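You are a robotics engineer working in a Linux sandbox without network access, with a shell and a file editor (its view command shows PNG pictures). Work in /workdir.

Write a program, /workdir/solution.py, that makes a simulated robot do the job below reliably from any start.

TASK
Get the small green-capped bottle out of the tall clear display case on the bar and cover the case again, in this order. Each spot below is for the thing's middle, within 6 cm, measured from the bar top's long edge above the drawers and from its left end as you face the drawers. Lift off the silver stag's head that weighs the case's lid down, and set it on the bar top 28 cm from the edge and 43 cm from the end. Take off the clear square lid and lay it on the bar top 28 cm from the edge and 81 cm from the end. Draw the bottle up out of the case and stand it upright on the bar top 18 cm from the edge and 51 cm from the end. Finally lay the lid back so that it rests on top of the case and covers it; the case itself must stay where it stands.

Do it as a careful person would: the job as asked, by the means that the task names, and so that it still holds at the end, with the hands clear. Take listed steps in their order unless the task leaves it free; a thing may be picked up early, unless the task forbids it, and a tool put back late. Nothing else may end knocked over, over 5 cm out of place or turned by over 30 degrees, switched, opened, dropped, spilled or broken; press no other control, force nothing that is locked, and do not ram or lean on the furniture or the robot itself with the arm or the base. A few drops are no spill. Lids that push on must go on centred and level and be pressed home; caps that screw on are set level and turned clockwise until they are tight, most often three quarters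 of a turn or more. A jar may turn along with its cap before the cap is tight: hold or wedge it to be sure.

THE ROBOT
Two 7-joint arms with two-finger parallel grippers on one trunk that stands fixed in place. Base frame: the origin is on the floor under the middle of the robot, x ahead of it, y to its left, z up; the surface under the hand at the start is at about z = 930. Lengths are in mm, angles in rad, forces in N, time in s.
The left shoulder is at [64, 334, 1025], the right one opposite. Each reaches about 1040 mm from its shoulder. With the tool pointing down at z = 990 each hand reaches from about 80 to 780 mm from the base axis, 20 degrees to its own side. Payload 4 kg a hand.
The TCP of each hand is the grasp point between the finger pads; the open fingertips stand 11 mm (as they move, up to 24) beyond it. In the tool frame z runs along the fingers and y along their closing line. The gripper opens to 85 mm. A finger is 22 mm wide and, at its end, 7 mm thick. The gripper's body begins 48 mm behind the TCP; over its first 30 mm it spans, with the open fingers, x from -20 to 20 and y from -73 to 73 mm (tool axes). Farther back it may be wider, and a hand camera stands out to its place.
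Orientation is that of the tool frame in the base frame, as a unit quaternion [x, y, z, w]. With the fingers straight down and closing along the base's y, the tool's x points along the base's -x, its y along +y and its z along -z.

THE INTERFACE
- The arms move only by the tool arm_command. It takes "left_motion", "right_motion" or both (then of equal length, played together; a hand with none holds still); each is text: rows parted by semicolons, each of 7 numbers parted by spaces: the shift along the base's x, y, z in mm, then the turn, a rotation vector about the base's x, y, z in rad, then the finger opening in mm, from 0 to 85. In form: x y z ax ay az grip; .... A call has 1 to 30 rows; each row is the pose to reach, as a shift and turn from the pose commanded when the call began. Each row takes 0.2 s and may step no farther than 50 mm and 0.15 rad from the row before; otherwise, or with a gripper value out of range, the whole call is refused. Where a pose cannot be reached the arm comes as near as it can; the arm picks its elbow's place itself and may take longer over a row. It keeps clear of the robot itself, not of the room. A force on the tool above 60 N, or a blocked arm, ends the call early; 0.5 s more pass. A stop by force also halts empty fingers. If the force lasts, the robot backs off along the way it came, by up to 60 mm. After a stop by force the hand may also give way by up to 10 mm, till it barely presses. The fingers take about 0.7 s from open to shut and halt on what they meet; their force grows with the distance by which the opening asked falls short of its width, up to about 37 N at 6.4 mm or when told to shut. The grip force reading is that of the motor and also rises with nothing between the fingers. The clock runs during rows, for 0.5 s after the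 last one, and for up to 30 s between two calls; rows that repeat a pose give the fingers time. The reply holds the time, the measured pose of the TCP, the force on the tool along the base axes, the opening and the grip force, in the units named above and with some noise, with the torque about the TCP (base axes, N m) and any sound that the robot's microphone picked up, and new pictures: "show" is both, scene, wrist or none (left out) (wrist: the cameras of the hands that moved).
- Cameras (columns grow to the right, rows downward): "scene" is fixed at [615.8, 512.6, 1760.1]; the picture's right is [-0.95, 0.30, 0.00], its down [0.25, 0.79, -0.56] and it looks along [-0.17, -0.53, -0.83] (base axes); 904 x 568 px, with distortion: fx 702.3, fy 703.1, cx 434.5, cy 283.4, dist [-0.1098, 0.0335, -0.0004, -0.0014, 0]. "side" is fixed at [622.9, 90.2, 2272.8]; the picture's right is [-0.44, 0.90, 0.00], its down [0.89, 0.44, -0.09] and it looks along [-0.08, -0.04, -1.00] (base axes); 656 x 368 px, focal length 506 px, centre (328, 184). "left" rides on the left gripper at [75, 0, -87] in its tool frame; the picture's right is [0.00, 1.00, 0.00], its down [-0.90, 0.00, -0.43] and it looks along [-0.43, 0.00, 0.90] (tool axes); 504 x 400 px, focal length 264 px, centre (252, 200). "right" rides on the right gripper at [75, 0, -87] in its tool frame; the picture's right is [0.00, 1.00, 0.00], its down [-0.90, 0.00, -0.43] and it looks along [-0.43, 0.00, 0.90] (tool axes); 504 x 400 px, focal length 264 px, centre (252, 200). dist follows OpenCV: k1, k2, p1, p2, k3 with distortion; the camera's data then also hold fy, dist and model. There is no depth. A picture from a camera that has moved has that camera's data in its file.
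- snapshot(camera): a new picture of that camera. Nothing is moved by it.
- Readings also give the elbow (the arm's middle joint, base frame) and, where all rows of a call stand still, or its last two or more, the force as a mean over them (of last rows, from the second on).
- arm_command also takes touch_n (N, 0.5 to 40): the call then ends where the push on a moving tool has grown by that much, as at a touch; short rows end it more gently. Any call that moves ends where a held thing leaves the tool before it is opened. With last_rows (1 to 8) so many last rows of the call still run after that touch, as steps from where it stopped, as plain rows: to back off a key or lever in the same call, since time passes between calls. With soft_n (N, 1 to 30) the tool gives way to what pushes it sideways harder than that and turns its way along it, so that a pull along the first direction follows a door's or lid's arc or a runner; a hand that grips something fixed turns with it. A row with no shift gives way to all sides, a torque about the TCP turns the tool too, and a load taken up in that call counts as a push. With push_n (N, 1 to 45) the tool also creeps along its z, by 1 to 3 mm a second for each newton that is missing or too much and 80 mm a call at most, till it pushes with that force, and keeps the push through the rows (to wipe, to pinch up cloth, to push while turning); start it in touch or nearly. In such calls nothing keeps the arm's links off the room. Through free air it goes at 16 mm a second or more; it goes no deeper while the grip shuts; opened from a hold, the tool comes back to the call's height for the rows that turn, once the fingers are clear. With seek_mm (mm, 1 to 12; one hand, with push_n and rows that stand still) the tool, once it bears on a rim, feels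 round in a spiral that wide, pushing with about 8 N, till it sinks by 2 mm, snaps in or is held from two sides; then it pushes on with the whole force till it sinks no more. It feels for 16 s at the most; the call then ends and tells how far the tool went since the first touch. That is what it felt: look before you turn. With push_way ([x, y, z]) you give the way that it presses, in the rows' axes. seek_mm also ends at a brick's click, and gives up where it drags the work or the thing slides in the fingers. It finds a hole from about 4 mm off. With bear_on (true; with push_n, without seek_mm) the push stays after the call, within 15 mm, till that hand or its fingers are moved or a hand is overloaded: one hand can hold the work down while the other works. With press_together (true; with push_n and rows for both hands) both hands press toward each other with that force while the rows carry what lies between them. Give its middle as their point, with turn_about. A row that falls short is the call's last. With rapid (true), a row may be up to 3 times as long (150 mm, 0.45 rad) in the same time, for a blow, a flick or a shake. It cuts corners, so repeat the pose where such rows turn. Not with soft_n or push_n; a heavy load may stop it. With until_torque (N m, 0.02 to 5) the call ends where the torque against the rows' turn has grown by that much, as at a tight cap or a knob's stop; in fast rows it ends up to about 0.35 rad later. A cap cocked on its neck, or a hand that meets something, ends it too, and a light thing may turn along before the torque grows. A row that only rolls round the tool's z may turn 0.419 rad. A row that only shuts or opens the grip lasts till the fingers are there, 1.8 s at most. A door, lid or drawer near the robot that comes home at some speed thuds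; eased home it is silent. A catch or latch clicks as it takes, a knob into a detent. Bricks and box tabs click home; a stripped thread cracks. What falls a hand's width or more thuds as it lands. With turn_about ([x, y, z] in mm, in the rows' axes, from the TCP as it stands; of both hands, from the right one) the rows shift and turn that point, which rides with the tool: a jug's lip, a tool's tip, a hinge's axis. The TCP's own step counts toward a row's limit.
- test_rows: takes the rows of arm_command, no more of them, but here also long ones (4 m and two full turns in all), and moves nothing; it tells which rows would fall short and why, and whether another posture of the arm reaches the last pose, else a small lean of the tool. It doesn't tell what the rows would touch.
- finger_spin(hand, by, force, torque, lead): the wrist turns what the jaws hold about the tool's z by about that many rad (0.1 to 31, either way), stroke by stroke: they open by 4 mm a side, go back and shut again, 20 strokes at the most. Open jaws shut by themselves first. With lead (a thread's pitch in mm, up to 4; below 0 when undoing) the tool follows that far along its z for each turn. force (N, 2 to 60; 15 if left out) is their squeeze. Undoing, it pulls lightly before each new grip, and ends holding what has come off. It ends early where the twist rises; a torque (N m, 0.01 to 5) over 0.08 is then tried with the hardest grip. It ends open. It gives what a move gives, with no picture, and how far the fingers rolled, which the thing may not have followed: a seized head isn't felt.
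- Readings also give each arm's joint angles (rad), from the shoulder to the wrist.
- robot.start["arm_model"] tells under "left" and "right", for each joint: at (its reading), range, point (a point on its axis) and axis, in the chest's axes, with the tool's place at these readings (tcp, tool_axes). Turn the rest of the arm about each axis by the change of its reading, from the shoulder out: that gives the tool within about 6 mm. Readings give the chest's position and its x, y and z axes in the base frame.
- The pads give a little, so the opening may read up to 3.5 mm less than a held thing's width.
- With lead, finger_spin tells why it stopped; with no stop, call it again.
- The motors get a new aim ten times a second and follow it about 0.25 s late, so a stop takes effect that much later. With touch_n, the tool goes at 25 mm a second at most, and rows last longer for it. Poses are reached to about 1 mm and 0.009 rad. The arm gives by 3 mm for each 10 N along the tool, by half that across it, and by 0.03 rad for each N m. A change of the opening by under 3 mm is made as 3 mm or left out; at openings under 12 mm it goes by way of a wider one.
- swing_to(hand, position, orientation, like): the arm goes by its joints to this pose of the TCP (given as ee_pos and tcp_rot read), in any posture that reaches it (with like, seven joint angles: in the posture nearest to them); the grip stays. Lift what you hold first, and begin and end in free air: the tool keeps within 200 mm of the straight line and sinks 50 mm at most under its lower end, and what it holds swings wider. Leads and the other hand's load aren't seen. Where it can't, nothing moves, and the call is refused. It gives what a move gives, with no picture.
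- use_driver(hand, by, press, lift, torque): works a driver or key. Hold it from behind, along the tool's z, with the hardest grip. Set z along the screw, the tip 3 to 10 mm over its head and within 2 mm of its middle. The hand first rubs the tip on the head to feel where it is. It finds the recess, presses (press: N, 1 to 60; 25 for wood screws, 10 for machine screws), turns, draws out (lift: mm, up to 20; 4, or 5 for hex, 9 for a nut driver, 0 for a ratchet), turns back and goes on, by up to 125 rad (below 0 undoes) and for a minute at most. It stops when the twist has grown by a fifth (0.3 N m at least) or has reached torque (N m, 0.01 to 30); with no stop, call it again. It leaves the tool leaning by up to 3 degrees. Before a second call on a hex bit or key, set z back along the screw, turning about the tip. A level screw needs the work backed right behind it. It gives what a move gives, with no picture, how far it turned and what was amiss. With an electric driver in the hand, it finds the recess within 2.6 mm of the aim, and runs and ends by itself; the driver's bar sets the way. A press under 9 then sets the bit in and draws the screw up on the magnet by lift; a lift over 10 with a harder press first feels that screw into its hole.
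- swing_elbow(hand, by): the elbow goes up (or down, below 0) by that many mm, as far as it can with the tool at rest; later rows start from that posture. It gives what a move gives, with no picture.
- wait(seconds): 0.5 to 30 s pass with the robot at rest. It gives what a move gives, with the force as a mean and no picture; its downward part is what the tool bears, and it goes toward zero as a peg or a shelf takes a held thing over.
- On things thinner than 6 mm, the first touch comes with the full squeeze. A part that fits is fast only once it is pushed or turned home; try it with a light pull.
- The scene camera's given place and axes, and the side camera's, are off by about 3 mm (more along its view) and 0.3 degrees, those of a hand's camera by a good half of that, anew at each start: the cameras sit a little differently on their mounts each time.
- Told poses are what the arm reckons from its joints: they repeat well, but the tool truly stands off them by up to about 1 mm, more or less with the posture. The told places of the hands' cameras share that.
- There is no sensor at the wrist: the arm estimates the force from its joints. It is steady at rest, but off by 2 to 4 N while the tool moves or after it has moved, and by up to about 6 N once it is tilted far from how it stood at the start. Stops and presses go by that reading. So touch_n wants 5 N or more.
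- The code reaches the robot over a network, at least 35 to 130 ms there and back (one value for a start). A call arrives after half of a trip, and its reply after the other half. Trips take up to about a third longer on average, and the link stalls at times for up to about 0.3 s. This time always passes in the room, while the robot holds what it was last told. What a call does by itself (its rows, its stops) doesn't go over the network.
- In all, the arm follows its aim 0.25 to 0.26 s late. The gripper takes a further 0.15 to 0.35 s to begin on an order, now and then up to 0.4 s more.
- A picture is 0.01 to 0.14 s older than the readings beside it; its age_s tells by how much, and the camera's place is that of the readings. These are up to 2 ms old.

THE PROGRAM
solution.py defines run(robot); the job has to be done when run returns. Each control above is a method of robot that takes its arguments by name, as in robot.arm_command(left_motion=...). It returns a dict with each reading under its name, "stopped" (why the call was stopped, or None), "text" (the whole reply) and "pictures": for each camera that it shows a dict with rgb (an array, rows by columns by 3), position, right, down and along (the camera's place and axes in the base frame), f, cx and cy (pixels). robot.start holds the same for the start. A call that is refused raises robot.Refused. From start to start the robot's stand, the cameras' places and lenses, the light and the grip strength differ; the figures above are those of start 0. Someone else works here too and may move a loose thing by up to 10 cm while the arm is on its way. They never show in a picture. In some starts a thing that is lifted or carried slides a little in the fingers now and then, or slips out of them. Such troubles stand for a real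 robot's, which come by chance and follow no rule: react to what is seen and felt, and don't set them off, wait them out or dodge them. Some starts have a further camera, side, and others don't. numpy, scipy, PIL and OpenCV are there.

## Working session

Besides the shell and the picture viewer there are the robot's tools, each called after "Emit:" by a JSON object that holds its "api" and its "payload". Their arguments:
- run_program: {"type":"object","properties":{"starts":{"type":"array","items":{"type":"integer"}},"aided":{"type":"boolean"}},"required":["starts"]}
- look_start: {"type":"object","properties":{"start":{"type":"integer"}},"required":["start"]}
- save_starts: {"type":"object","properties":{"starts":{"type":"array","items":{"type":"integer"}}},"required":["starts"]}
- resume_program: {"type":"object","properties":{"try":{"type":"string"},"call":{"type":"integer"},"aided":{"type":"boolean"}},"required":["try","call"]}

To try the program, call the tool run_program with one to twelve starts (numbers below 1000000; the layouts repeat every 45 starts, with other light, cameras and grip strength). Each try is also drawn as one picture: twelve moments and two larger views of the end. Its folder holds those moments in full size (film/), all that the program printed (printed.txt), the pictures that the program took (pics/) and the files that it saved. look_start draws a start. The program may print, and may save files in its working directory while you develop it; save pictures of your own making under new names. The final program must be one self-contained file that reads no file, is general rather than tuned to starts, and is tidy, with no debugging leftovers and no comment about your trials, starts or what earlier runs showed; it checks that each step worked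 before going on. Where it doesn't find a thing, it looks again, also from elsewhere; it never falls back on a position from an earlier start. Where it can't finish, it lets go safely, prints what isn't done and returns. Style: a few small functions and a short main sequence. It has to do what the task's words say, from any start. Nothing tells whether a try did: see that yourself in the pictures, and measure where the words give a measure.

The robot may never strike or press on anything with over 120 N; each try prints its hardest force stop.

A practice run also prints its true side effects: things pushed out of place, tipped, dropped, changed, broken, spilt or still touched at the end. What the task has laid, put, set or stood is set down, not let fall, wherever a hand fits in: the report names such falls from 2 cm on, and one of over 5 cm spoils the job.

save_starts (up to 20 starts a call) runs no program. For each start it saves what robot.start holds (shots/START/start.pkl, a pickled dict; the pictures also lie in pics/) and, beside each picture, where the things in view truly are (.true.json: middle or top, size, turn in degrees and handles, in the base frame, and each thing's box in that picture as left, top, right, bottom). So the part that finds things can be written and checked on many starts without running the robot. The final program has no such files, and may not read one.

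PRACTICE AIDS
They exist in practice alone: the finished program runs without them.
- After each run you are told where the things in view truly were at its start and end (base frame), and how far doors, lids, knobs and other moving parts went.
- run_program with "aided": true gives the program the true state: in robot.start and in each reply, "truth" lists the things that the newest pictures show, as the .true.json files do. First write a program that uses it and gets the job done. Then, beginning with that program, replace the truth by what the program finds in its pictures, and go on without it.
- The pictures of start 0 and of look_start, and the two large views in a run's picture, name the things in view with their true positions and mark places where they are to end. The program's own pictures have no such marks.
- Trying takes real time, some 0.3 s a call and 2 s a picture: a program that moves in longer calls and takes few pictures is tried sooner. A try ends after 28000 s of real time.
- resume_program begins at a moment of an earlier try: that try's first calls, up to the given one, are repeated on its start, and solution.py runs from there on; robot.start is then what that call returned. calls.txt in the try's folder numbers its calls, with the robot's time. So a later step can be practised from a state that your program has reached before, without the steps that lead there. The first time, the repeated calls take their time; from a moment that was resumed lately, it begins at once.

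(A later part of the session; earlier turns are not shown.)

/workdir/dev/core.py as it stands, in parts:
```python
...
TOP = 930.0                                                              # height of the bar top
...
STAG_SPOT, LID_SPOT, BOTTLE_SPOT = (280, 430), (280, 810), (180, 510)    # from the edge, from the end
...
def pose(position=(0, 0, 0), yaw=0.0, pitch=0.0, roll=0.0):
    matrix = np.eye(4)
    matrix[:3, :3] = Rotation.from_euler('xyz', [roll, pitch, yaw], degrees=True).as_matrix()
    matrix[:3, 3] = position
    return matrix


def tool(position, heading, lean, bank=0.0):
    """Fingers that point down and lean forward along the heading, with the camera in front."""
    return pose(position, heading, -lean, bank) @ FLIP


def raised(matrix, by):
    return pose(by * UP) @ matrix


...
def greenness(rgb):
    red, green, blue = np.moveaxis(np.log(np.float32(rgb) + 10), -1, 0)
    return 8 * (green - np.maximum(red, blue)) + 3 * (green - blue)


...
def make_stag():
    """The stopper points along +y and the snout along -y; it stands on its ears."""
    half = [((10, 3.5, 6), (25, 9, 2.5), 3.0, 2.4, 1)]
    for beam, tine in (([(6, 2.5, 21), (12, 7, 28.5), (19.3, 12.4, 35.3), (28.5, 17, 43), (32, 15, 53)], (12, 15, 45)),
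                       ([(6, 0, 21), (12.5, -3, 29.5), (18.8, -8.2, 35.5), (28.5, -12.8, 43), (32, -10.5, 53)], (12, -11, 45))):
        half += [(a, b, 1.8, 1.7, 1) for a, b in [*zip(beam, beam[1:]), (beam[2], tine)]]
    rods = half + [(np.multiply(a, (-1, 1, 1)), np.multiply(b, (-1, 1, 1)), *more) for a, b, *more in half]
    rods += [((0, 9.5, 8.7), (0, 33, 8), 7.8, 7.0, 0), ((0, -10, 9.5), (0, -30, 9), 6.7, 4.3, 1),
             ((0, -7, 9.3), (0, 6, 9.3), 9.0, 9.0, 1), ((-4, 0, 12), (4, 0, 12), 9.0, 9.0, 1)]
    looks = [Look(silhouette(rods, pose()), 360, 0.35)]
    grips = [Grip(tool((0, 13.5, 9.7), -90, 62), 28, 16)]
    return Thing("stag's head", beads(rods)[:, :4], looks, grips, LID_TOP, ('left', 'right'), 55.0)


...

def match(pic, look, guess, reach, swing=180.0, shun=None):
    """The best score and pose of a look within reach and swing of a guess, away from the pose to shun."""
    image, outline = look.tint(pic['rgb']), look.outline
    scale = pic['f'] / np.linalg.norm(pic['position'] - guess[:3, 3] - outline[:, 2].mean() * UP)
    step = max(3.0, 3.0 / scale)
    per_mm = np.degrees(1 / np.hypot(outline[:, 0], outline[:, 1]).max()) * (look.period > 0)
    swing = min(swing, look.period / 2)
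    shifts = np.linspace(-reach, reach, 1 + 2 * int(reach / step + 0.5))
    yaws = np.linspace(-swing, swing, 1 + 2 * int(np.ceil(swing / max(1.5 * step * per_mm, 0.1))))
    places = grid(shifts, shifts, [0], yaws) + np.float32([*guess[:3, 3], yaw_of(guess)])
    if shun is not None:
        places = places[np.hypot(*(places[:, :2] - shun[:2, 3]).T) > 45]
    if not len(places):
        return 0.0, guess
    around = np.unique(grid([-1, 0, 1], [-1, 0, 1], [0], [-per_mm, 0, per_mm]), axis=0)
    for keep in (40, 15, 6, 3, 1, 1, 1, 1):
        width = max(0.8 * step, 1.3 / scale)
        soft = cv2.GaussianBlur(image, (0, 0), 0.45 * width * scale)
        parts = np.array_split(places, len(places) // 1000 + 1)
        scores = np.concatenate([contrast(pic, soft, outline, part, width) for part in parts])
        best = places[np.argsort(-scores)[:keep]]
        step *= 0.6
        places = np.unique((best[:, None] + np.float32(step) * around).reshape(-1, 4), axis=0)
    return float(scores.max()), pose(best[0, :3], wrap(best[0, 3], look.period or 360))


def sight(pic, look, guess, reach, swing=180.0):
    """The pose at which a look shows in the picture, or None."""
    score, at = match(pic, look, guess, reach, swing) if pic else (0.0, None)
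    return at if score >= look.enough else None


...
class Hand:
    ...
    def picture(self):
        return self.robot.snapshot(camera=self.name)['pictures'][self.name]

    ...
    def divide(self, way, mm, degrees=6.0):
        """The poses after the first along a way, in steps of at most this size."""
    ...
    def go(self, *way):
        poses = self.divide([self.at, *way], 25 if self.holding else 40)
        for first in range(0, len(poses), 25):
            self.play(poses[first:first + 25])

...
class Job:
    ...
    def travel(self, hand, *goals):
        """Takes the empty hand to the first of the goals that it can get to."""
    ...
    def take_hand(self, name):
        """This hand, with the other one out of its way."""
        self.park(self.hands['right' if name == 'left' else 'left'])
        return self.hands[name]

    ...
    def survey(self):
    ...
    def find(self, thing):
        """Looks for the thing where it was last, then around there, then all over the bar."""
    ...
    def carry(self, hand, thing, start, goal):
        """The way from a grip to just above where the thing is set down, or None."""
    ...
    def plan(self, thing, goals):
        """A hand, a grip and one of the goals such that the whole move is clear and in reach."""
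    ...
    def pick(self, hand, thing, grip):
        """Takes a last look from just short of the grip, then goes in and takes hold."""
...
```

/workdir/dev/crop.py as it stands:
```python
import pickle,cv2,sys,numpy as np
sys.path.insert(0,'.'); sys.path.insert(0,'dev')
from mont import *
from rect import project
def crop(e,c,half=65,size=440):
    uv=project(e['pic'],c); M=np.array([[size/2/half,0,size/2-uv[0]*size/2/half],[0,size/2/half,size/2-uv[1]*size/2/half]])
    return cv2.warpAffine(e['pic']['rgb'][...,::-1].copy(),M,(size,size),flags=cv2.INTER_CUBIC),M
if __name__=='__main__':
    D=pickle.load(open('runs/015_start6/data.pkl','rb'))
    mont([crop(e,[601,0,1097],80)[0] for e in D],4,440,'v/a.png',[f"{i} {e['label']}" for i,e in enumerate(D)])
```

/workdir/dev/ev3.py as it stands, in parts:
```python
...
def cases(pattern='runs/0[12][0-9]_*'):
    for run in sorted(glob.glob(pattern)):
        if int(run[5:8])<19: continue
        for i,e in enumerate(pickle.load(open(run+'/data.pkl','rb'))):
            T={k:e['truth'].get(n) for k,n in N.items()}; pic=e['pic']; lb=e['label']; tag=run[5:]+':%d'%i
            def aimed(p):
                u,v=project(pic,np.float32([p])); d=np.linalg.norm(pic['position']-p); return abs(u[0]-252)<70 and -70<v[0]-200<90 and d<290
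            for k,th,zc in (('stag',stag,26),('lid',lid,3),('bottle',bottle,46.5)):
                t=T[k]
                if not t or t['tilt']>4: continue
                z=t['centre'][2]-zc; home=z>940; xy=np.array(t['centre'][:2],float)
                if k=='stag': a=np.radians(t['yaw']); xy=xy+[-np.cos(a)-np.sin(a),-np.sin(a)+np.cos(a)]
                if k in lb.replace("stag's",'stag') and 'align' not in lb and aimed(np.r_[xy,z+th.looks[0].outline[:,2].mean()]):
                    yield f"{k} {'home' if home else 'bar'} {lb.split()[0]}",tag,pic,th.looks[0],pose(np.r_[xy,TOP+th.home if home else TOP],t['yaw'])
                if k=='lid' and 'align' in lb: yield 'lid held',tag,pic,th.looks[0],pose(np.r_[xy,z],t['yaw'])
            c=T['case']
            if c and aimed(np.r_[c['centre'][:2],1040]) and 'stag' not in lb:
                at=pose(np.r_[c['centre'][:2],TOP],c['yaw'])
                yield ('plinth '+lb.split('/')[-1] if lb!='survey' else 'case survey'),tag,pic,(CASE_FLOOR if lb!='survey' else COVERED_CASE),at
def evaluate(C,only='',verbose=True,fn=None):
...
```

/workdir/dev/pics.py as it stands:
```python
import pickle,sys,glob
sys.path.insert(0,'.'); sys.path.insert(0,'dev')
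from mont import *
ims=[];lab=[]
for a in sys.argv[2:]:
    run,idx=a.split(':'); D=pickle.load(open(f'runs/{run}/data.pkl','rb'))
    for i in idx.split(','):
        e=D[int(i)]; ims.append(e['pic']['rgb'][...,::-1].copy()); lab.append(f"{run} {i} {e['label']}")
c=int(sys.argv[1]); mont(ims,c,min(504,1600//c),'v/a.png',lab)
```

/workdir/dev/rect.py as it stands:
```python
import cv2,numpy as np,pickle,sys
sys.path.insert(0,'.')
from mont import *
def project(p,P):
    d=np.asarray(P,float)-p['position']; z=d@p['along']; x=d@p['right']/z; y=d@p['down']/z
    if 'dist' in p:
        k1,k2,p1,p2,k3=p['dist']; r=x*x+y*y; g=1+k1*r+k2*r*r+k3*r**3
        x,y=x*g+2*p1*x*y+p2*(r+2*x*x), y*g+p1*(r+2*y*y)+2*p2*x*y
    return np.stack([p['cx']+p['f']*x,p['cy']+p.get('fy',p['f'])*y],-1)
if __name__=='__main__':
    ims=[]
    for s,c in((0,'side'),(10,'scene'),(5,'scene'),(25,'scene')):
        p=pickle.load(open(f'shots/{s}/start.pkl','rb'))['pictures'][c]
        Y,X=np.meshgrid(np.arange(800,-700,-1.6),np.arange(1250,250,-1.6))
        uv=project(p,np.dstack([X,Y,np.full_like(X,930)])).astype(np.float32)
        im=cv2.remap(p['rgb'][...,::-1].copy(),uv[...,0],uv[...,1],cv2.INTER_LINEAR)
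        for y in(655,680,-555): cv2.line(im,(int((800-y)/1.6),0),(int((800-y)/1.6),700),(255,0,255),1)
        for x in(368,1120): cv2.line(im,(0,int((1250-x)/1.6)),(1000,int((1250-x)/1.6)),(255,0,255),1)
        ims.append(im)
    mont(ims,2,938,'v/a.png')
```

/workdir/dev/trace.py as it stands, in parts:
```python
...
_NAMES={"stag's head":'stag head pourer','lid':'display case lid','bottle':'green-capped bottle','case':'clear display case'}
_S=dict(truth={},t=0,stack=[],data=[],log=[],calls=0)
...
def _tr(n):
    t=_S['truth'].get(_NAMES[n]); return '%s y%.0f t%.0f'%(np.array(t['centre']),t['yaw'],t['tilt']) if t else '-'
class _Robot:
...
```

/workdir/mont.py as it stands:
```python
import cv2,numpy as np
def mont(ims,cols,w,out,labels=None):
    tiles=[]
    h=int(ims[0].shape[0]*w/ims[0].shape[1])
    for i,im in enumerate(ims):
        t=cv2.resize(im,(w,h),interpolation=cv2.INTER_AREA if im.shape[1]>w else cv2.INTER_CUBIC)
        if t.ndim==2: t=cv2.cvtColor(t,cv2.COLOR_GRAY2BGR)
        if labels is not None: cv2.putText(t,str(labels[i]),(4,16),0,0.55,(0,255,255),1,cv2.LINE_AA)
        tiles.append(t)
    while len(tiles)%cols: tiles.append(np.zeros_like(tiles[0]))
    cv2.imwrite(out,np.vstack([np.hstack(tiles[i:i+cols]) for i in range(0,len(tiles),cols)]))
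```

```bash
cd /workdir && grep -E 'pic |notice bottle' runs/020_start13/log.txt | sed -n '/139\|14[0-9]\./,$p' | head -14 | cut -c1-130; cat > /tmp/c.py <<'EOF'
import sys
sys.path.insert(0,'dev'); sys.path.insert(0,'.')
from ev3 import *
from mont import mont
from crop import crop
C=list(cases()); ims=[];lab=[];seen=set()
for k,tag,pic,look,at in C:
    if k=='bottle home find' and tag.split(':')[0] not in seen:
        seen.add(tag.split(':')[0]); ims.append(crop(dict(pic=pic),at[:3,3]+[0,0,96],55,260)[0]); lab.append(tag)
mont(ims,7,260,'v/a.png',lab)
EOF
python3 /tmp/c.py
```

```text
 143.0    pic 16
 143.0   notice bottle False [449.5 102.4 930. ] y0.8 look 0 | true [362. 211. 949.] y171 t91
 144.3    pic 17
 144.3   notice bottle False [449.5 102.4 930. ] y0.8 look 0 | true [362. 211. 949.] y171 t91
 145.9    pic 18
 145.9   notice bottle False [449.5 102.4 930. ] y0.8 look 0 | true [362. 211. 949.] y171 t91
 148.4    pic 19
 148.4   notice bottle False [449.5 102.4 930. ] y0.8 look 0 | true [362. 211. 949.] y171 t91
 151.2    pic 20
 151.2   notice bottle False [449.5 102.4 930. ] y0.8 look 0 | true [362. 211. 949.] y171 t91
 153.5    pic 21
 153.5   notice bottle False [449.5 102.4 930. ] y0.8 look 0 | true [362. 211. 949.] y171 t91
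 156.2    pic 22
 156.2   notice bottle False [449.5 102.4 930. ] y0.8 look 0 | true [362. 211. 949.] y171 t91
```

View /workdir/v/a.png

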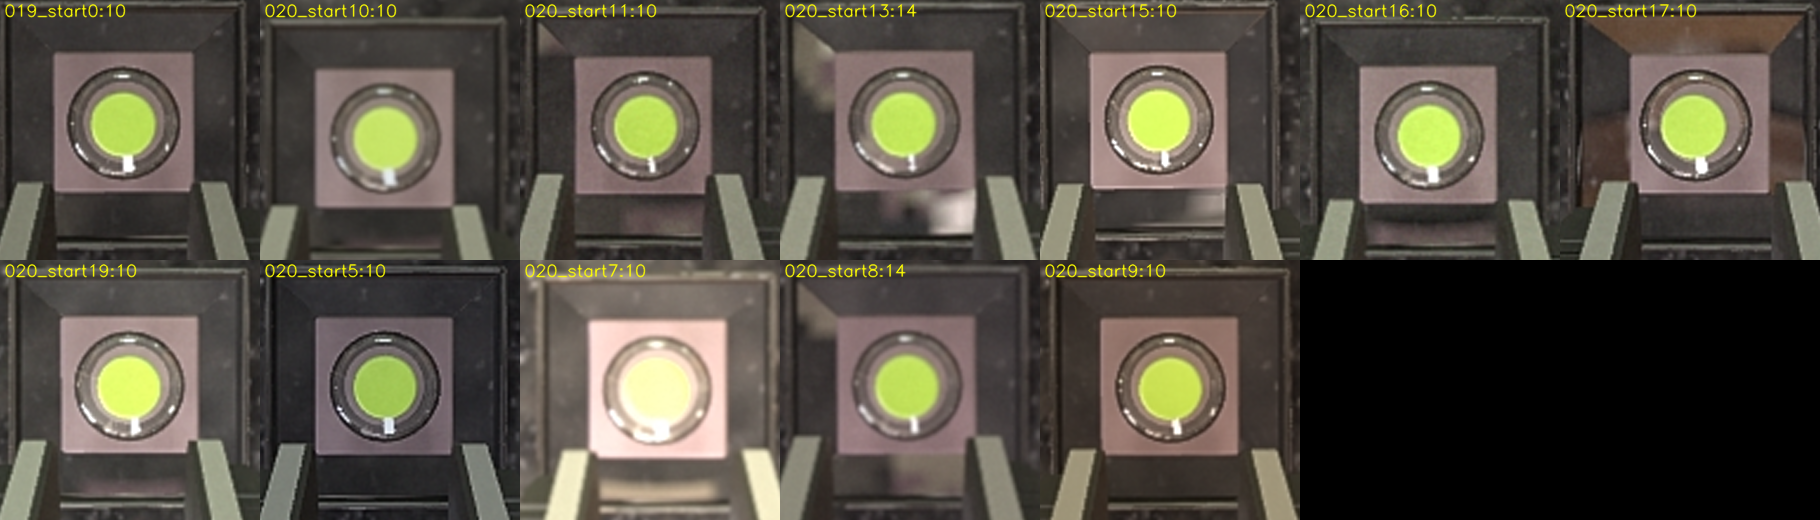

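```bash
cd /workdir && cat > /tmp/v.py <<'EOF'
import sys,re
sys.path.insert(0,'dev'); sys.path.insert(0,'.')
import ev3,core
from ev3 import *
C=list(cases()); src=open('dev/core.py').read(); m=src[src.index('def match('):src.index('def sight(')]
def variant(px,bl):
    ns=dict(core.__dict__); exec(m.replace('1.3 / scale','%g / scale'%px).replace('0.45 * width','%g * width'%bl),ns); return ns['match']
for px,bl in ((2.0,0.45),(2.6,0.45),(2.0,0.7)):
    print('==',px,bl); evaluate([c for c in C if c[0] in('lid bar pick','lid bar find','lid held','lid home pick','plinth align','plinth find lid','stag home pick','stag bar find','bottle home find')],verbose=False,fn=variant(px,bl))
EOF
python3 /tmp/v.py; python3 dev/pics.py 3 020_start13:16,17,22,23,24 020_start17:14
```

```text
== 2.0 0.45
bottle home find     18 med [0.97 0.35 0.   1.  ] sd [1.43 1.58 0.  ] score min 0.60 p10 0.73 bg max 0.17
lid bar find         32 med [-0.2   0.99 -0.1   0.92] sd [0.76 1.37 0.36] score min 0.84 p10 0.89 bg max 0.40
lid bar pick         18 med [-0.68  0.94 -0.09  0.92] sd [0.83 0.98 0.36] score min 0.78 p10 0.84 bg max 0.35
lid held             31 med [-0.47  0.85  0.1   0.82] sd [1.11 1.07 0.49] score min 0.49 p10 0.66 bg max 0.38
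lid home pick        13 med [-0.45  0.91 -0.26  0.93] sd [0.75 1.29 0.35] score min 0.82 p10 0.88 bg max 0.47
plinth align         31 med [-0.22  0.89  0.    0.85] sd [1.06 0.93 0.33] score min 0.78 p10 0.79 bg max 0.50
plinth find lid      23 med [-0.57  1.16  0.11  0.85] sd [0.97 1.37 0.18] score min 0.72 p10 0.76 bg max 0.38
stag bar find        31 med [ 1.66 -4.05  0.59  0.71] sd [1.39 2.43 0.45] score min 0.65 p10 0.68 bg max 0.23
stag home pick       15 med [ 2.51 -1.4   0.18  0.48] sd [1.28 2.13 0.64] score min 0.42 p10 0.45 bg max 0.23
== 2.6 0.45
bottle home find     18 med [0.89 0.43 0.   1.  ] sd [1.42 1.59 0.  ] score min 0.67 p10 0.79 bg max 0.17
lid bar find         32 med [-0.19  0.97 -0.17  0.9 ] sd [0.77 1.36 0.43] score min 0.84 p10 0.89 bg max 0.42
lid bar pick         18 med [-0.76  0.99 -0.08  0.91] sd [0.82 0.96 0.36] score min 0.77 p10 0.88 bg max 0.36
lid held             31 med [-0.64  1.03  0.08  0.84] sd [1.28 1.05 0.58] score min 0.58 p10 0.75 bg max 0.41
lid home pick        13 med [-0.44  0.93 -0.1   0.93] sd [0.73 1.33 0.36] score min 0.85 p10 0.91 bg max 0.46
plinth align         31 med [-0.07  0.9   0.07  0.86] sd [1.06 0.94 0.31] score min 0.79 p10 0.80 bg max 0.51
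plinth find lid      23 med [-0.61  1.24  0.11  0.85] sd [0.96 1.46 0.2 ] score min 0.72 p10 0.76 bg max 0.42
stag bar find        31 med [ 1.81 -4.05  0.75  0.73] sd [1.33 2.43 0.45] score min 0.67 p10 0.70 bg max 0.25
stag home pick       15 med [ 2.77 -1.53  0.42  0.49] sd [1.26 2.13 0.66] score min 0.44 p10 0.46 bg max 0.24
== 2.0 0.7
bottle home find     18 med [0.91 0.37 0.   0.99] sd [1.41 1.58 0.  ] score min 0.58 p10 0.70 bg max 0.14
lid bar find         32 med [-0.16  0.96 -0.13  0.88] sd [0.76 1.38 0.37] score min 0.81 p10 0.83 bg max 0.39
lid bar pick         18 med [-0.7   0.97 -0.08  0.88] sd [0.82 0.99 0.32] score min 0.75 p10 0.78 bg max 0.34
lid held             31 med [-0.51  0.97  0.08  0.79] sd [1.01 1.06 0.49] score min 0.49 p10 0.67 bg max 0.35
lid home pick        13 med [-0.47  0.85 -0.11  0.9 ] sd [0.75 1.27 0.32] score min 0.77 p10 0.86 bg max 0.42
plinth align         31 med [-0.22  0.89 -0.01  0.8 ] sd [1.07 0.94 0.28] score min 0.73 p10 0.74 bg max 0.47
plinth find lid      23 med [-0.57  0.98  0.09  0.79] sd [0.99 1.38 0.15] score min 0.66 p10 0.70 bg max 0.38
stag bar find        31 med [ 1.47 -3.96  0.65  0.7 ] sd [1.36 2.43 0.34] score min 0.65 p10 0.67 bg max 0.22
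stag home pick       15 med [ 2.63 -1.62  0.31  0.46] sd [1.24 2.12 0.5 ] score min 0.41 p10 0.43 bg max 0.22
```

View /workdir/v/a.png

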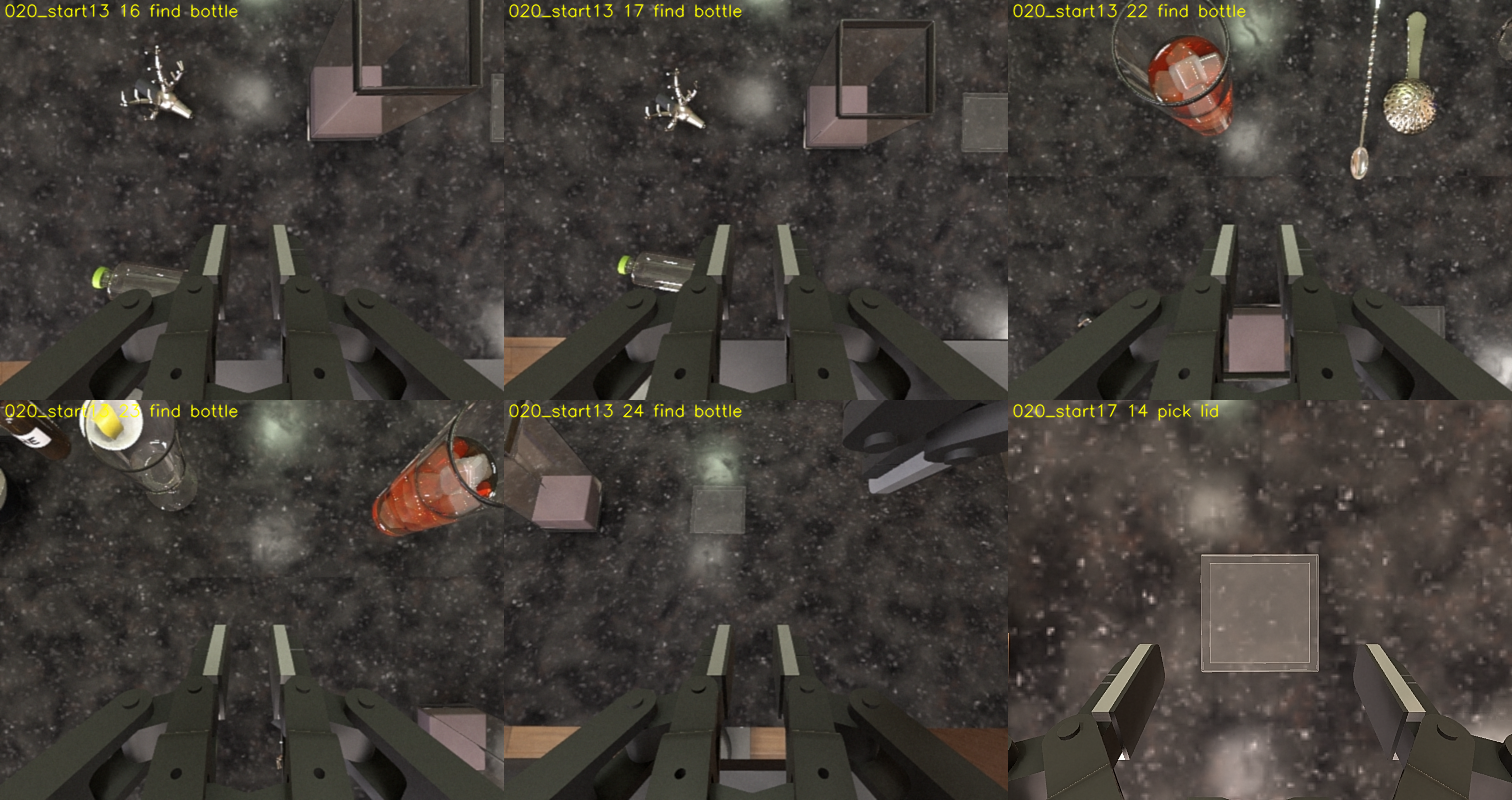

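```bash
cd /workdir && python3 - <<'EOF'
s=open('dev/core.py').read()
def rep(old,new):
    global s
    assert s.count(old)==1,(s.count(old),old)
    s=s.replace(old,new)
rep("1.3 / scale","2.2 / scale")
rep("return 8 * (green - np.maximum(red, blue)) + 3 * (green - blue)","return 6 * (green - np.maximum(red, blue)) + 5 * (green - blue) + green")
rep("tool((0, 13.5, 9.7), -90, 62)","tool((0, 15.5, 9.7), -90, 62)")
open('dev/core.py','w').write(s)
EOF
python3 dev/ev3.py bottle
cat > dev/drop.py <<'EOF'

def run(robot):
    import random
    r=_Robot(robot); job=Job(r); rnd=random.Random(int(abs(robot.start['left_ee_pos'][1]*10)))
    try:
        job.survey()
        for thing,spot in ((job.stag,STAG_SPOT),(job.lid,LID_SPOT),(job.bottle,BOTTLE_SPOT)):
            job.find(thing); target=job.corner@pose((spot[0],-spot[1],0))
            hand,grip,goal=job.plan(thing,[pose(target[:3,3],0)]); job.pick(hand,thing,grip)
            poses=hand.divide([hand.at,*job.carry(hand,thing,hand.at,goal)],25)
            lo,hi={'lid':(2,8),'bottle':(5,11)}.get(thing.name,(1,6)); k=rnd.randint(lo,hi)
            key=hand.name+'_motion'; rows=hand.rows(poses[:k+4])[key].split('; ')
            rows=[' '.join(x.split()[:6]+['%.1f'%(grip.width+2.5)]) if i>=k-2 else x for i,x in enumerate(rows)]
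            hand.holding=None; hand.opening=grip.width+2.5
            hand.reply=r.arm_command(**{key:'; '.join(rows)}); hand.go(raised(hand.at,max(0,1130-hand.at[2,3])))
            r.wait(seconds=4); r.snapshot(camera='scene'); t=_S['truth'][_NAMES[thing.name]]; c=np.array(t['centre'])
            print(thing.name,'k',k,_tr(thing.name),'case',_tr('case'))
            thing.spot=pose((*c[:2],max(TOP,c[2]-30)))
            if t['tilt']>8 and c[2]>900:
                _S['stack']=['dropped '+thing.name]
                hand=job.take_hand('left' if c[1]>job.case[1,3]-30 else 'right')
                for h,lean,d in ((0,25,200),(0,25,150),(-90*hand.side,55,170),(0,60,170),(-45*hand.side,45,170),(45*hand.side,45,170)):
                    if job.travel(hand,tool(c,h,lean)@pose((0.43*d-75,0,87-0.9*d))): hand.picture()
                _S['stack']=[]
            if c[2]>1000 and thing is not job.bottle or _S['truth'][_NAMES['case']]['tilt']>5: break
            job.case=pose((*_S['truth'][_NAMES['case']]['centre'][:2],TOP),_S['truth'][_NAMES['case']]['yaw'])
            for o in (job.lid,job.bottle):
                if o.spot[2,3]>TOP+20 and o is not thing: o.spot=raised(job.case,o.home)
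    except Exception: print(_tb.format_exc()[-200:])
    open('log.txt','w').write('\n'.join(_S['log'])+'\n'); _pickle.dump(_S['data'],open('data.pkl','wb'))
EOF
cat dev/core.py dev/trace.py dev/drop.py > solution.py; python3 -c "import solution"
```

```text
bottle bar find      20 med [1.38 0.92 0.   1.  ] sd [1.36 1.15 0.  ] score min 0.99 p10 1.00 bg max 0.24
bottle home find     18 med [1.04 0.4  0.   1.  ] sd [1.44 1.61 0.  ] score min 0.75 p10 0.85 bg max 0.21
bottle home pick     15 med [0.7  0.76 0.   1.  ] sd [1.45 1.06 0.  ] score min 1.00 p10 1.00 bg max 0.21
plinth find bottle   19 med [1.03 1.05 0.14 0.96] sd [1.88 3.79 1.58] score min 0.74 p10 0.79 bg max 0.41
        020_start13:20 [  4.42 -10.81   1.04   0.74   0.32]
        020_start7:12 [-0.93 -8.81 -1.82  0.77  0.39]
plinth pick bottle   15 med [0.16 2.07 0.16 0.98] sd [1.54 1.35 1.22] score min 0.80 p10 0.91 bg max 0.46
```

Emit:
{"api": "run_program", "payload": {"starts": [20,21,22,23,25,26,27,28,29,30,32,33], "aided": true}}

```text
start 20: the program ran to its end; ended at 133 s after 90 calls; force stops 0; side effects: dash bottle tipped; stag pourer tipped; stag pourer was dropped, not set down; dash bottle was dropped, not set down; picture: runs/021_start20/film.png
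truly, at the start (base frame, mm): stag head pourer middle [652.0, 49.0, 1099.0], turned 0.0 degrees; bar top top [748.0, 50.0, 930.0], turned -90.0 degrees; display case lid middle [650.0, 50.0, 1070.0], turned 0.0 degrees; clear display case middle [650.0, 50.0, 1000.0], turned 0.0 degrees
truly, at the end (base frame, mm): stag head pourer middle [730.0, 387.0, 955.0], turned 148.0 degrees; bar top top [748.0, 50.0, 930.0], turned -90.0 degrees; display case lid middle [657.0, -58.0, 933.0], turned 0.0 degrees; green-capped bottle middle [486.0, 146.0, 949.0], turned 20.0 degrees; clear display case middle [652.0, 40.0, 1000.0], turned 6.0 degrees; green bottle cap middle [472.0, 190.0, 949.0], turned 20.0 degrees
truly, parts that move: top left bar cupboard drawer slides from 0 (shut) to 455 (open) mm: 0 at the start, 0 to 0 on the way, 0 at the end; second left bar cupboard drawer slides from 0 (shut) to 455 (open) mm: 0 at the start, 0 to 0 on the way, 0 at the end; gift box lid turns from 0 (shut) to 170 (open) degrees: -0 at the start, -0 to -0 on the way, -0 at the end
stag's head k 3 [730. 387. 955.] y148 t70 case [ 650.   50. 1000.] y0 t0
lid k 7 [657. -58. 933.] y0 t0 case [ 650.   48. 1000.] y0 t0
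bottle k 9 [486. 146. 949.] y20 t91 case [ 652.   40. 1000.] y6 t0

start 21: the program ran to its end; ended at 116 s after 80 calls; force stops 0; side effects: stag pourer tipped; dash bottle was dropped, not set down; stag pourer was dropped, not set down; green-capped bottle was let fall 15 cm into its place; picture: runs/021_start21/film.png
truly, at the start (base frame, mm): stag head pourer middle [602.0, -1.0, 1099.0], turned 0.0 degrees; bar top top [697.0, 0.0, 930.0], turned -90.0 degrees; display case lid middle [600.0, 0.0, 1070.0], turned 0.0 degrees; clear display case middle [600.0, 0.0, 1000.0], turned 0.0 degrees
truly, at the end (base frame, mm): stag head pourer middle [519.0, 179.0, 959.0], turned 10.0 degrees; bar top top [697.0, 0.0, 930.0], turned -90.0 degrees; display case lid middle [805.0, -167.0, 936.0], turned 132.0 degrees; green-capped bottle middle [549.0, 76.0, 976.0], turned -79.0 degrees; clear display case middle [600.0, 2.0, 1000.0], turned 1.0 degrees; green bottle cap middle [549.0, 76.0, 1023.0], turned -79.0 degrees; ice cube middle [861.0, 53.0, 1020.0], turned -155.0 degrees; ice cube middle [881.0, 62.0, 1035.0], turned -52.0 degrees; ice cube middle [890.0, 43.0, 1019.0], turned -63.0 degrees; mixing glass middle [881.0, 63.0, 1005.0], turned -90.0 degrees
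truly, parts that move: top left bar cupboard drawer slides from 0 (shut) to 455 (open) mm: 0 at the start, 0 to 0 on the way, 0 at the end; right bar cupboard drawer slides from 0 (shut) to 455 (open) mm: 0 at the start, 0 to 0 on the way, 0 at the end; second left bar cupboard drawer slides from 0 (shut) to 455 (open) mm: 0 at the start, 0 to 0 on the way, 0 at the end; gift box lid turns from 0 (shut) to 170 (open) degrees: -0 at the start, -0 to -0 on the way, -0 at the end
stag's head k 5 [519. 179. 959.] y10 t78 case [ 600.    0. 1000.] y0 t0
lid k 5 [ 805. -167.  936.] y132 t5 case [ 600.    2. 1000.] y0 t0
bottle k 9 [549.  76. 976.] y-79 t0 case [ 600.    2. 1000.] y1 t0

start 22: the program ran to its end; ended at 83 s after 60 calls; force stops 0; side effects: stag pourer tipped; stag pourer was dropped, not set down; picture: runs/021_start22/film.png
truly, at the start (base frame, mm): stag head pourer middle [602.0, -51.0, 1099.0], turned 0.0 degrees; bar top top [697.0, -50.0, 930.0], turned -90.0 degrees; display case lid middle [600.0, -50.0, 1070.0], turned 0.0 degrees; clear display case middle [600.0, -50.0, 1000.0], turned 0.0 degrees
truly, at the end (base frame, mm): stag head pourer middle [723.0, 332.0, 959.0], turned -58.0 degrees; bar top top [697.0, -50.0, 930.0], turned -90.0 degrees; display case lid middle [599.0, -50.0, 1070.0], turned 0.0 degrees; clear display case middle [600.0, -50.0, 1000.0], turned 0.0 degrees; ice cube middle [861.0, 3.0, 1020.0], turned -155.0 degrees; ice cube middle [881.0, 12.0, 1035.0], turned -52.0 degrees; mixing glass middle [881.0, 13.0, 1005.0], turned -90.0 degrees; julep strainer middle [929.0, -245.0, 941.0], turned -94.0 degrees; bar spoon middle [918.0, -186.0, 938.0], turned 174.0 degrees; hip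 flask cap middle [822.0, -493.0, 1022.0], turned -102.0 degrees; gift box lid middle [892.0, -452.0, 1053.0], turned to -0.0 degrees (shut 0.0, open 170.0); round hip flask middle [822.0, -493.0, 977.0], turned -102.0 degrees; playing card box middle [921.0, -411.0, 975.0], turned -49.0 degrees; cream gift box middle [894.0, -454.0, 991.0], turned -49.0 degrees; cut-glass tumbler middle [961.0, -365.0, 972.0], turned -80.0 degrees
truly, parts that move: right bar cupboard drawer slides from 0 (shut) to 455 (open) mm: 0 at the start, 0 to 0 on the way, 0 at the end; top left bar cupboard drawer slides from 0 (shut) to 455 (open) mm: 0 at the start, 0 to 0 on the way, 0 at the end; second left bar cupboard drawer slides from 0 (shut) to 455 (open) mm: 0 at the start, 0 to 0 on the way, 0 at the end; gift box lid turns from 0 (shut) to 170 (open) degrees: -0 at the start, -0 to -0 on the way, -0 at the end
stag's head k 5 [723. 332. 959.] y-58 t78 case [ 600.  -50. 1000.] y0 t0
lid k 3 [ 599.  -50. 1070.] y0 t0 case [ 600.  -50. 1000.] y0 t0

start 23: the program ran to its end; ended at 53 s after 36 calls; force stops 0; side effects: none; picture: runs/021_start23/film.png
truly, at the start (base frame, mm): stag head pourer middle [552.0, -1.0, 1099.0], turned 0.0 degrees; bar top top [647.0, 0.0, 930.0], turned -90.0 degrees; display case lid middle [550.0, 0.0, 1070.0], turned 0.0 degrees; clear display case middle [550.0, 0.0, 1000.0], turned 0.0 degrees
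truly, at the end (base frame, mm): stag head pourer middle [556.0, 24.0, 1099.0], turned 0.0 degrees; bar top top [647.0, 0.0, 930.0], turned -90.0 degrees; display case lid middle [550.0, -1.0, 1070.0], turned 0.0 degrees; clear display case middle [550.0, 0.0, 1000.0], turned 0.0 degrees; ice cube middle [811.0, 53.0, 1020.0], turned -155.0 degrees; ice cube middle [831.0, 62.0, 1035.0], turned -52.0 degrees; mixing glass middle [831.0, 63.0, 1005.0], turned -90.0 degrees; ice cube middle [840.0, 43.0, 1019.0], turned -63.0 degrees; footed glass middle [868.0, 348.0, 988.0], turned -90.0 degrees; hip flask cap middle [772.0, -443.0, 1022.0], turned -102.0 degrees; round hip flask middle [772.0, -443.0, 977.0], turned -102.0 degrees
stag's head k 3 [ 556.   24. 1099.] y0 t1 case [ 550.    0. 1000.] y0 t0

start 25: the program ran to its end; ended at 103 s after 77 calls; force stops 0; side effects: stag pourer tipped; stag pourer was dropped, not set down; dash bottle was dropped, not set down; green-capped bottle was let fall 11 cm into its place; picture: runs/021_start25/film.png
truly, at the start (base frame, mm): stag head pourer middle [652.0, 49.0, 1099.0], turned 0.0 degrees; bar top top [748.0, 50.0, 930.0], turned -90.0 degrees; display case lid middle [650.0, 50.0, 1070.0], turned 0.0 degrees; clear display case middle [650.0, 50.0, 1000.0], turned 0.0 degrees
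truly, at the end (base frame, mm): stag head pourer middle [651.0, 195.0, 955.0], turned -157.0 degrees; bar top top [748.0, 50.0, 930.0], turned -90.0 degrees; display case lid middle [597.0, -234.0, 933.0], turned 75.0 degrees; green-capped bottle middle [668.0, 35.0, 1004.0], turned -125.0 degrees; clear display case middle [666.0, 40.0, 1000.0], turned 1.0 degrees; green bottle cap middle [668.0, 35.0, 1051.0], turned -125.0 degrees; ice cube middle [911.0, 103.0, 1020.0], turned -155.0 degrees; ice cube middle [931.0, 112.0, 1035.0], turned -52.0 degrees; ice cube middle [940.0, 93.0, 1019.0], turned -63.0 degrees; mixing glass middle [931.0, 113.0, 1005.0], turned -90.0 degrees
truly, parts that move: top left bar cupboard drawer slides from 0 (shut) to 455 (open) mm: 0 at the start, 0 to 0 on the way, 0 at the end; second left bar cupboard drawer slides from 0 (shut) to 455 (open) mm: 0 at the start, 0 to 0 on the way, 0 at the end; gift box lid turns from 0 (shut) to 170 (open) degrees: -0 at the start, -0 to -0 on the way, -0 at the end
stag's head k 4 [651. 195. 955.] y-157 t70 case [ 650.   46. 1000.] y-1 t0
lid k 5 [ 597. -234.  933.] y75 t0 case [ 650.   46. 1000.] y-1 t0
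bottle k 7 [ 668.   35. 1004.] y-125 t0 case [ 666.   40. 1000.] y1 t0

start 26: the program ran to its end; ended at 52 s after 36 calls; force stops 0; side effects: none; picture: runs/021_start26/film.png
truly, at the start (base frame, mm): stag head pourer middle [602.0, -1.0, 1099.0], turned 0.0 degrees; bar top top [697.0, 0.0, 930.0], turned -90.0 degrees; display case lid middle [600.0, 0.0, 1070.0], turned 0.0 degrees; clear display case middle [600.0, 0.0, 1000.0], turned 0.0 degrees
truly, at the end (base frame, mm): stag head pourer middle [597.0, -7.0, 1099.0], turned -12.0 degrees; bar top top [697.0, 0.0, 930.0], turned -90.0 degrees; display case lid middle [600.0, -1.0, 1070.0], turned 0.0 degrees; clear display case middle [600.0, 0.0, 1000.0], turned 0.0 degrees; ice cube middle [881.0, 62.0, 1035.0], turned -52.0 degrees; mixing glass middle [881.0, 63.0, 1005.0], turned -90.0 degrees; footed glass middle [918.0, 348.0, 988.0], turned -90.0 degrees
truly, parts that move: top left bar cupboard drawer slides from 0 (shut) to 455 (open) mm: 0 at the start, 0 to 0 on the way, 0 at the end; right bar cupboard drawer slides from 0 (shut) to 455 (open) mm: 0 at the start, 0 to 0 on the way, 0 at the end
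stag's head k 2 [ 597.   -7. 1099.] y-12 t1 case [ 600.    0. 1000.] y0 t0

start 27: the program ran to its end; ended at 52 s after 36 calls; force stops 0; side effects: none; picture: runs/021_start27/film.png
truly, at the start (base frame, mm): stag head pourer middle [602.0, -51.0, 1099.0], turned 0.0 degrees; bar top top [697.0, -50.0, 930.0], turned -90.0 degrees; display case lid middle [600.0, -50.0, 1070.0], turned 0.0 degrees; clear display case middle [600.0, -50.0, 1000.0], turned 0.0 degrees
truly, at the end (base frame, mm): stag head pourer middle [599.0, -31.0, 1099.0], turned -3.0 degrees; bar top top [697.0, -50.0, 930.0], turned -90.0 degrees; display case lid middle [600.0, -50.0, 1070.0], turned 1.0 degrees; clear display case middle [600.0, -50.0, 1000.0], turned 0.0 degrees; ice cube middle [861.0, 3.0, 1020.0], turned -155.0 degrees; ice cube middle [881.0, 12.0, 1035.0], turned -52.0 degrees; mixing glass middle [881.0, 13.0, 1005.0], turned -90.0 degrees; ice cube middle [890.0, -7.0, 1019.0], turned -63.0 degrees; footed glass middle [918.0, 298.0, 988.0], turned -90.0 degrees
truly, parts that move: right bar cupboard drawer slides from 0 (shut) to 455 (open) mm: 0 at the start, 0 to 0 on the way, 0 at the end; top left bar cupboard drawer slides from 0 (shut) to 455 (open) mm: 0 at the start, 0 to 0 on the way, 0 at the end
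stag's head k 3 [ 599.  -31. 1099.] y-3 t1 case [ 600.  -50. 1000.] y0 t0

start 28: the program ran to its end; ended at 77 s after 53 calls; force stops 0; side effects: stag pourer was dropped, not set down; picture: runs/021_start28/film.png
truly, at the start (base frame, mm): stag head pourer middle [552.0, -1.0, 1099.0], turned 0.0 degrees; bar top top [647.0, 0.0, 930.0], turned -90.0 degrees; display case lid middle [550.0, 0.0, 1070.0], turned 0.0 degrees; clear display case middle [550.0, 0.0, 1000.0], turned 0.0 degrees
truly, at the end (base frame, mm): stag head pourer middle [402.0, 377.0, 956.0], turned -31.0 degrees; bar top top [647.0, 0.0, 930.0], turned -90.0 degrees; display case lid middle [549.0, -9.0, 1072.0], turned 0.0 degrees; green-capped bottle middle [550.0, -1.0, 1004.0], turned -90.0 degrees; clear display case middle [550.0, -1.0, 1000.0], turned 0.0 degrees; ice cube middle [811.0, 53.0, 1020.0], turned -155.0 degrees; ice cube middle [831.0, 62.0, 1035.0], turned -52.0 degrees; ice cube middle [840.0, 43.0, 1019.0], turned -63.0 degrees; julep strainer middle [879.0, -195.0, 941.0], turned -94.0 degrees; mixing glass middle [831.0, 63.0, 1005.0], turned -90.0 degrees; bar spoon middle [868.0, -136.0, 938.0], turned 174.0 degrees; hip flask cap middle [772.0, -443.0, 1022.0], turned -102.0 degrees; gift box lid middle [842.0, -402.0, 1053.0], turned to -0.0 degrees (shut 0.0, open 170.0); round hip flask middle [772.0, -443.0, 977.0], turned -102.0 degrees; playing card box middle [871.0, -361.0, 975.0], turned -49.0 degrees; cream gift box middle [844.0, -404.0, 991.0], turned -49.0 degrees
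truly, parts that move: gift box lid turns from 0 (shut) to 170 (open) degrees: -0 at the start, -0 to -0 on the way, -0 at the end
stag's head k 4 [402. 377. 956.] y-31 t1 case [ 550.    0. 1000.] y0 t0
lid k 4 [ 549.   -9. 1072.] y0 t3 case [ 550.   -1. 1000.] y0 t0

start 29: the program ran to its end; ended at 73 s after 53 calls; force stops 0; side effects: stag pourer was dropped, not set down; picture: runs/021_start29/film.png
truly, at the start (base frame, mm): stag head pourer middle [652.0, -1.0, 1099.0], turned 0.0 degrees; bar top top [747.0, 0.0, 930.0], turned -90.0 degrees; display case lid middle [650.0, 0.0, 1070.0], turned 0.0 degrees; clear display case middle [650.0, 0.0, 1000.0], turned 0.0 degrees
truly, at the end (base frame, mm): 
truly, parts that move: top left bar cupboard drawer slides from 0 (shut) to 455 (open) mm: 0 at the start, 0 to 0 on the way, 0 at the end
stag's head k 6 [677. 247. 956.] y121 t1 case [ 650.    0. 1000.] y0 t0
lid k 5 [ 650.    0. 1070.] y0 t0 case [ 650.    0. 1000.] y0 t0

start 30: the program ran to its end; ended at 74 s after 53 calls; force stops 0; side effects: stag pourer was dropped, not set down; picture: runs/021_start30/film.png
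truly, at the start (base frame, mm): stag head pourer middle [652.0, 49.0, 1099.0], turned 0.0 degrees; bar top top [748.0, 50.0, 930.0], turned -90.0 degrees; display case lid middle [650.0, 50.0, 1070.0], turned 0.0 degrees; clear display case middle [650.0, 50.0, 1000.0], turned 0.0 degrees
truly, at the end (base frame, mm): stag head pourer middle [828.0, 330.0, 956.0], turned -140.0 degrees; bar top top [748.0, 50.0, 930.0], turned -90.0 degrees; display case lid middle [650.0, 48.0, 1072.0], turned 0.0 degrees; clear display case middle [650.0, 50.0, 1000.0], turned 0.0 degrees; ice cube middle [931.0, 112.0, 1035.0], turned -52.0 degrees; mixing glass middle [931.0, 113.0, 1005.0], turned -90.0 degrees; julep strainer middle [979.0, -145.0, 941.0], turned -94.0 degrees; bar spoon middle [968.0, -86.0, 938.0], turned 174.0 degrees; hip flask cap middle [872.0, -393.0, 1022.0], turned -102.0 degrees; gift box lid middle [942.0, -352.0, 1053.0], turned to -0.0 degrees (shut 0.0, open 170.0); round hip flask middle [872.0, -393.0, 977.0], turned -102.0 degrees; playing card box middle [971.0, -311.0, 975.0], turned -49.0 degrees; cream gift box middle [944.0, -354.0, 991.0], turned -49.0 degrees; cut-glass tumbler middle [1011.0, -265.0, 972.0], turned -80.0 degrees
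truly, parts that move: top left bar cupboard drawer slides from 0 (shut) to 455 (open) mm: 0 at the start, 0 to 0 on the way, 0 at the end; gift box lid turns from 0 (shut) to 170 (open) degrees: -0 at the start, -0 to -0 on the way, -0 at the end
stag's head k 5 [828. 330. 956.] y-140 t1 case [ 650.   50. 1000.] y0 t0
lid k 2 [ 650.   48. 1072.] y0 t2 case [ 650.   50. 1000.] y0 t0

start 32: the program ran to its end; ended at 77 s after 53 calls; force stops 0; side effects: stag pourer was dropped, not set down; picture: runs/021_start32/film.png
truly, at the start (base frame, mm): stag head pourer middle [602.0, -51.0, 1099.0], turned 0.0 degrees; bar top top [697.0, -50.0, 930.0], turned -90.0 degrees; display case lid middle [600.0, -50.0, 1070.0], turned 0.0 degrees; clear display case middle [600.0, -50.0, 1000.0], turned 0.0 degrees
truly, at the end (base frame, mm): stag head pourer middle [632.0, 54.0, 956.0], turned -41.0 degrees; bar top top [697.0, -50.0, 930.0], turned -90.0 degrees; display case lid middle [601.0, -53.0, 1070.0], turned -3.0 degrees; clear display case middle [601.0, -53.0, 1000.0], turned -3.0 degrees; ice cube middle [861.0, 3.0, 1020.0], turned -155.0 degrees; ice cube middle [881.0, 12.0, 1035.0], turned -52.0 degrees; ice cube middle [890.0, -7.0, 1019.0], turned -63.0 degrees; mixing glass middle [881.0, 13.0, 1005.0], turned -90.0 degrees; julep strainer middle [929.0, -245.0, 941.0], turned -94.0 degrees; bar spoon middle [918.0, -186.0, 938.0], turned 174.0 degrees; hip flask cap middle [822.0, -493.0, 1022.0], turned -102.0 degrees; gift box lid middle [892.0, -452.0, 1053.0], turned to -0.0 degrees (shut 0.0, open 170.0); round hip flask middle [822.0, -493.0, 977.0], turned -102.0 degrees; playing card box middle [921.0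, -411.0, 975.0], turned -49.0 degrees; cream gift box middle [894.0, -454.0, 991.0], turned -49.0 degrees; cut-glass tumbler middle [961.0, -365.0, 972.0], turned -80.0 degrees
truly, parts that move: right bar cupboard drawer slides from 0 (shut) to 455 (open) mm: 0 at the start, 0 to 0 on the way, 0 at the end; top left bar cupboard drawer slides from 0 (shut) to 455 (open) mm: 0 at the start, 0 to 0 on the way, 0 at the end; gift box lid turns from 0 (shut) to 170 (open) degrees: -0 at the start, -0 to -0 on the way, -0 at the end
stag's head k 4 [632.  54. 956.] y-41 t1 case [ 601.  -53. 1000.] y-3 t0
lid k 3 [ 601.  -53. 1070.] y-3 t0 case [ 601.  -53. 1000.] y-3 t0

start 33: the program ran to its end; ended at 53 s after 36 calls; force stops 0; side effects: none; picture: runs/021_start33/film.png
truly, at the start (base frame, mm): stag head pourer middle [552.0, -1.0, 1099.0], turned 0.0 degrees; bar top top [647.0, 0.0, 930.0], turned -90.0 degrees; display case lid middle [550.0, 0.0, 1070.0], turned 0.0 degrees; clear display case middle [550.0, 0.0, 1000.0], turned 0.0 degrees
truly, at the end (base frame, mm): stag head pourer middle [551.0, -3.0, 1099.0], turned 1.0 degrees; bar top top [647.0, 0.0, 930.0], turned -90.0 degrees; display case lid middle [550.0, -1.0, 1070.0], turned 0.0 degrees; clear display case middle [550.0, 0.0, 1000.0], turned 0.0 degrees; ice cube middle [811.0, 53.0, 1020.0], turned -155.0 degrees; ice cube middle [831.0, 62.0, 1035.0], turned -52.0 degrees; mixing glass middle [831.0, 63.0, 1005.0], turned -90.0 degrees; ice cube middle [840.0, 43.0, 1019.0], turned -63.0 degrees; footed glass middle [868.0, 348.0, 988.0], turned -90.0 degrees; hip flask cap middle [772.0, -443.0, 1022.0], turned -102.0 degrees; round hip flask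 middle [772.0, -443.0, 977.0], turned -102.0 degrees
stag's head k 2 [ 551.   -3. 1099.] y1 t1 case [ 550.    0. 1000.] y0 t0
```

```bash
cd /workdir && cat > /tmp/c.py <<'EOF'
import sys,pickle
sys.path.insert(0,'dev'); sys.path.insert(0,'.')
from mont import mont
from crop import crop
ims=[];lab=[]
for n in (20,25,21,22):
    D=[e for e in pickle.load(open(f'runs/021_start{n}/data.pkl','rb')) if 'dropped stag' in e['label']]
    print(n,len(D),D[0]['truth']['stag head pourer'])
    for e in (D[1:]+D[:1]*4)[:5]:
        t=e['truth']['stag head pourer']; ims.append(crop(e,t['centre'],85,340)[0]); lab.append(f"{n} y{t['yaw']} t{t['tilt']}")
mont(ims,5,340,'v/a.png',lab)
EOF
python3 /tmp/c.py
```

```text
20 1 {'name': 'stag head pourer', 'centre': [730.0, 387.0, 955.0], 'size': [65.0, 70.0, 55.0], 'yaw': 148.0, 'tilt': 70, 'foot_top_z': [903.0, 1007.0]}
25 2 {'name': 'stag head pourer', 'centre': [651.0, 195.0, 955.0], 'size': [65.0, 70.0, 55.0], 'yaw': -157.0, 'tilt': 70, 'foot_top_z': [903.0, 1007.0]}
21 3 {'name': 'stag head pourer', 'centre': [519.0, 179.0, 959.0], 'size': [65.0, 70.0, 55.0], 'yaw': 10.0, 'tilt': 78, 'foot_top_z': [907.0, 1011.0]}
22 2 {'name': 'stag head pourer', 'centre': [723.0, 332.0, 959.0], 'size': [65.0, 70.0, 55.0], 'yaw': -58.0, 'tilt': 78, 'foot_top_z': [907.0, 1011.0]}
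```

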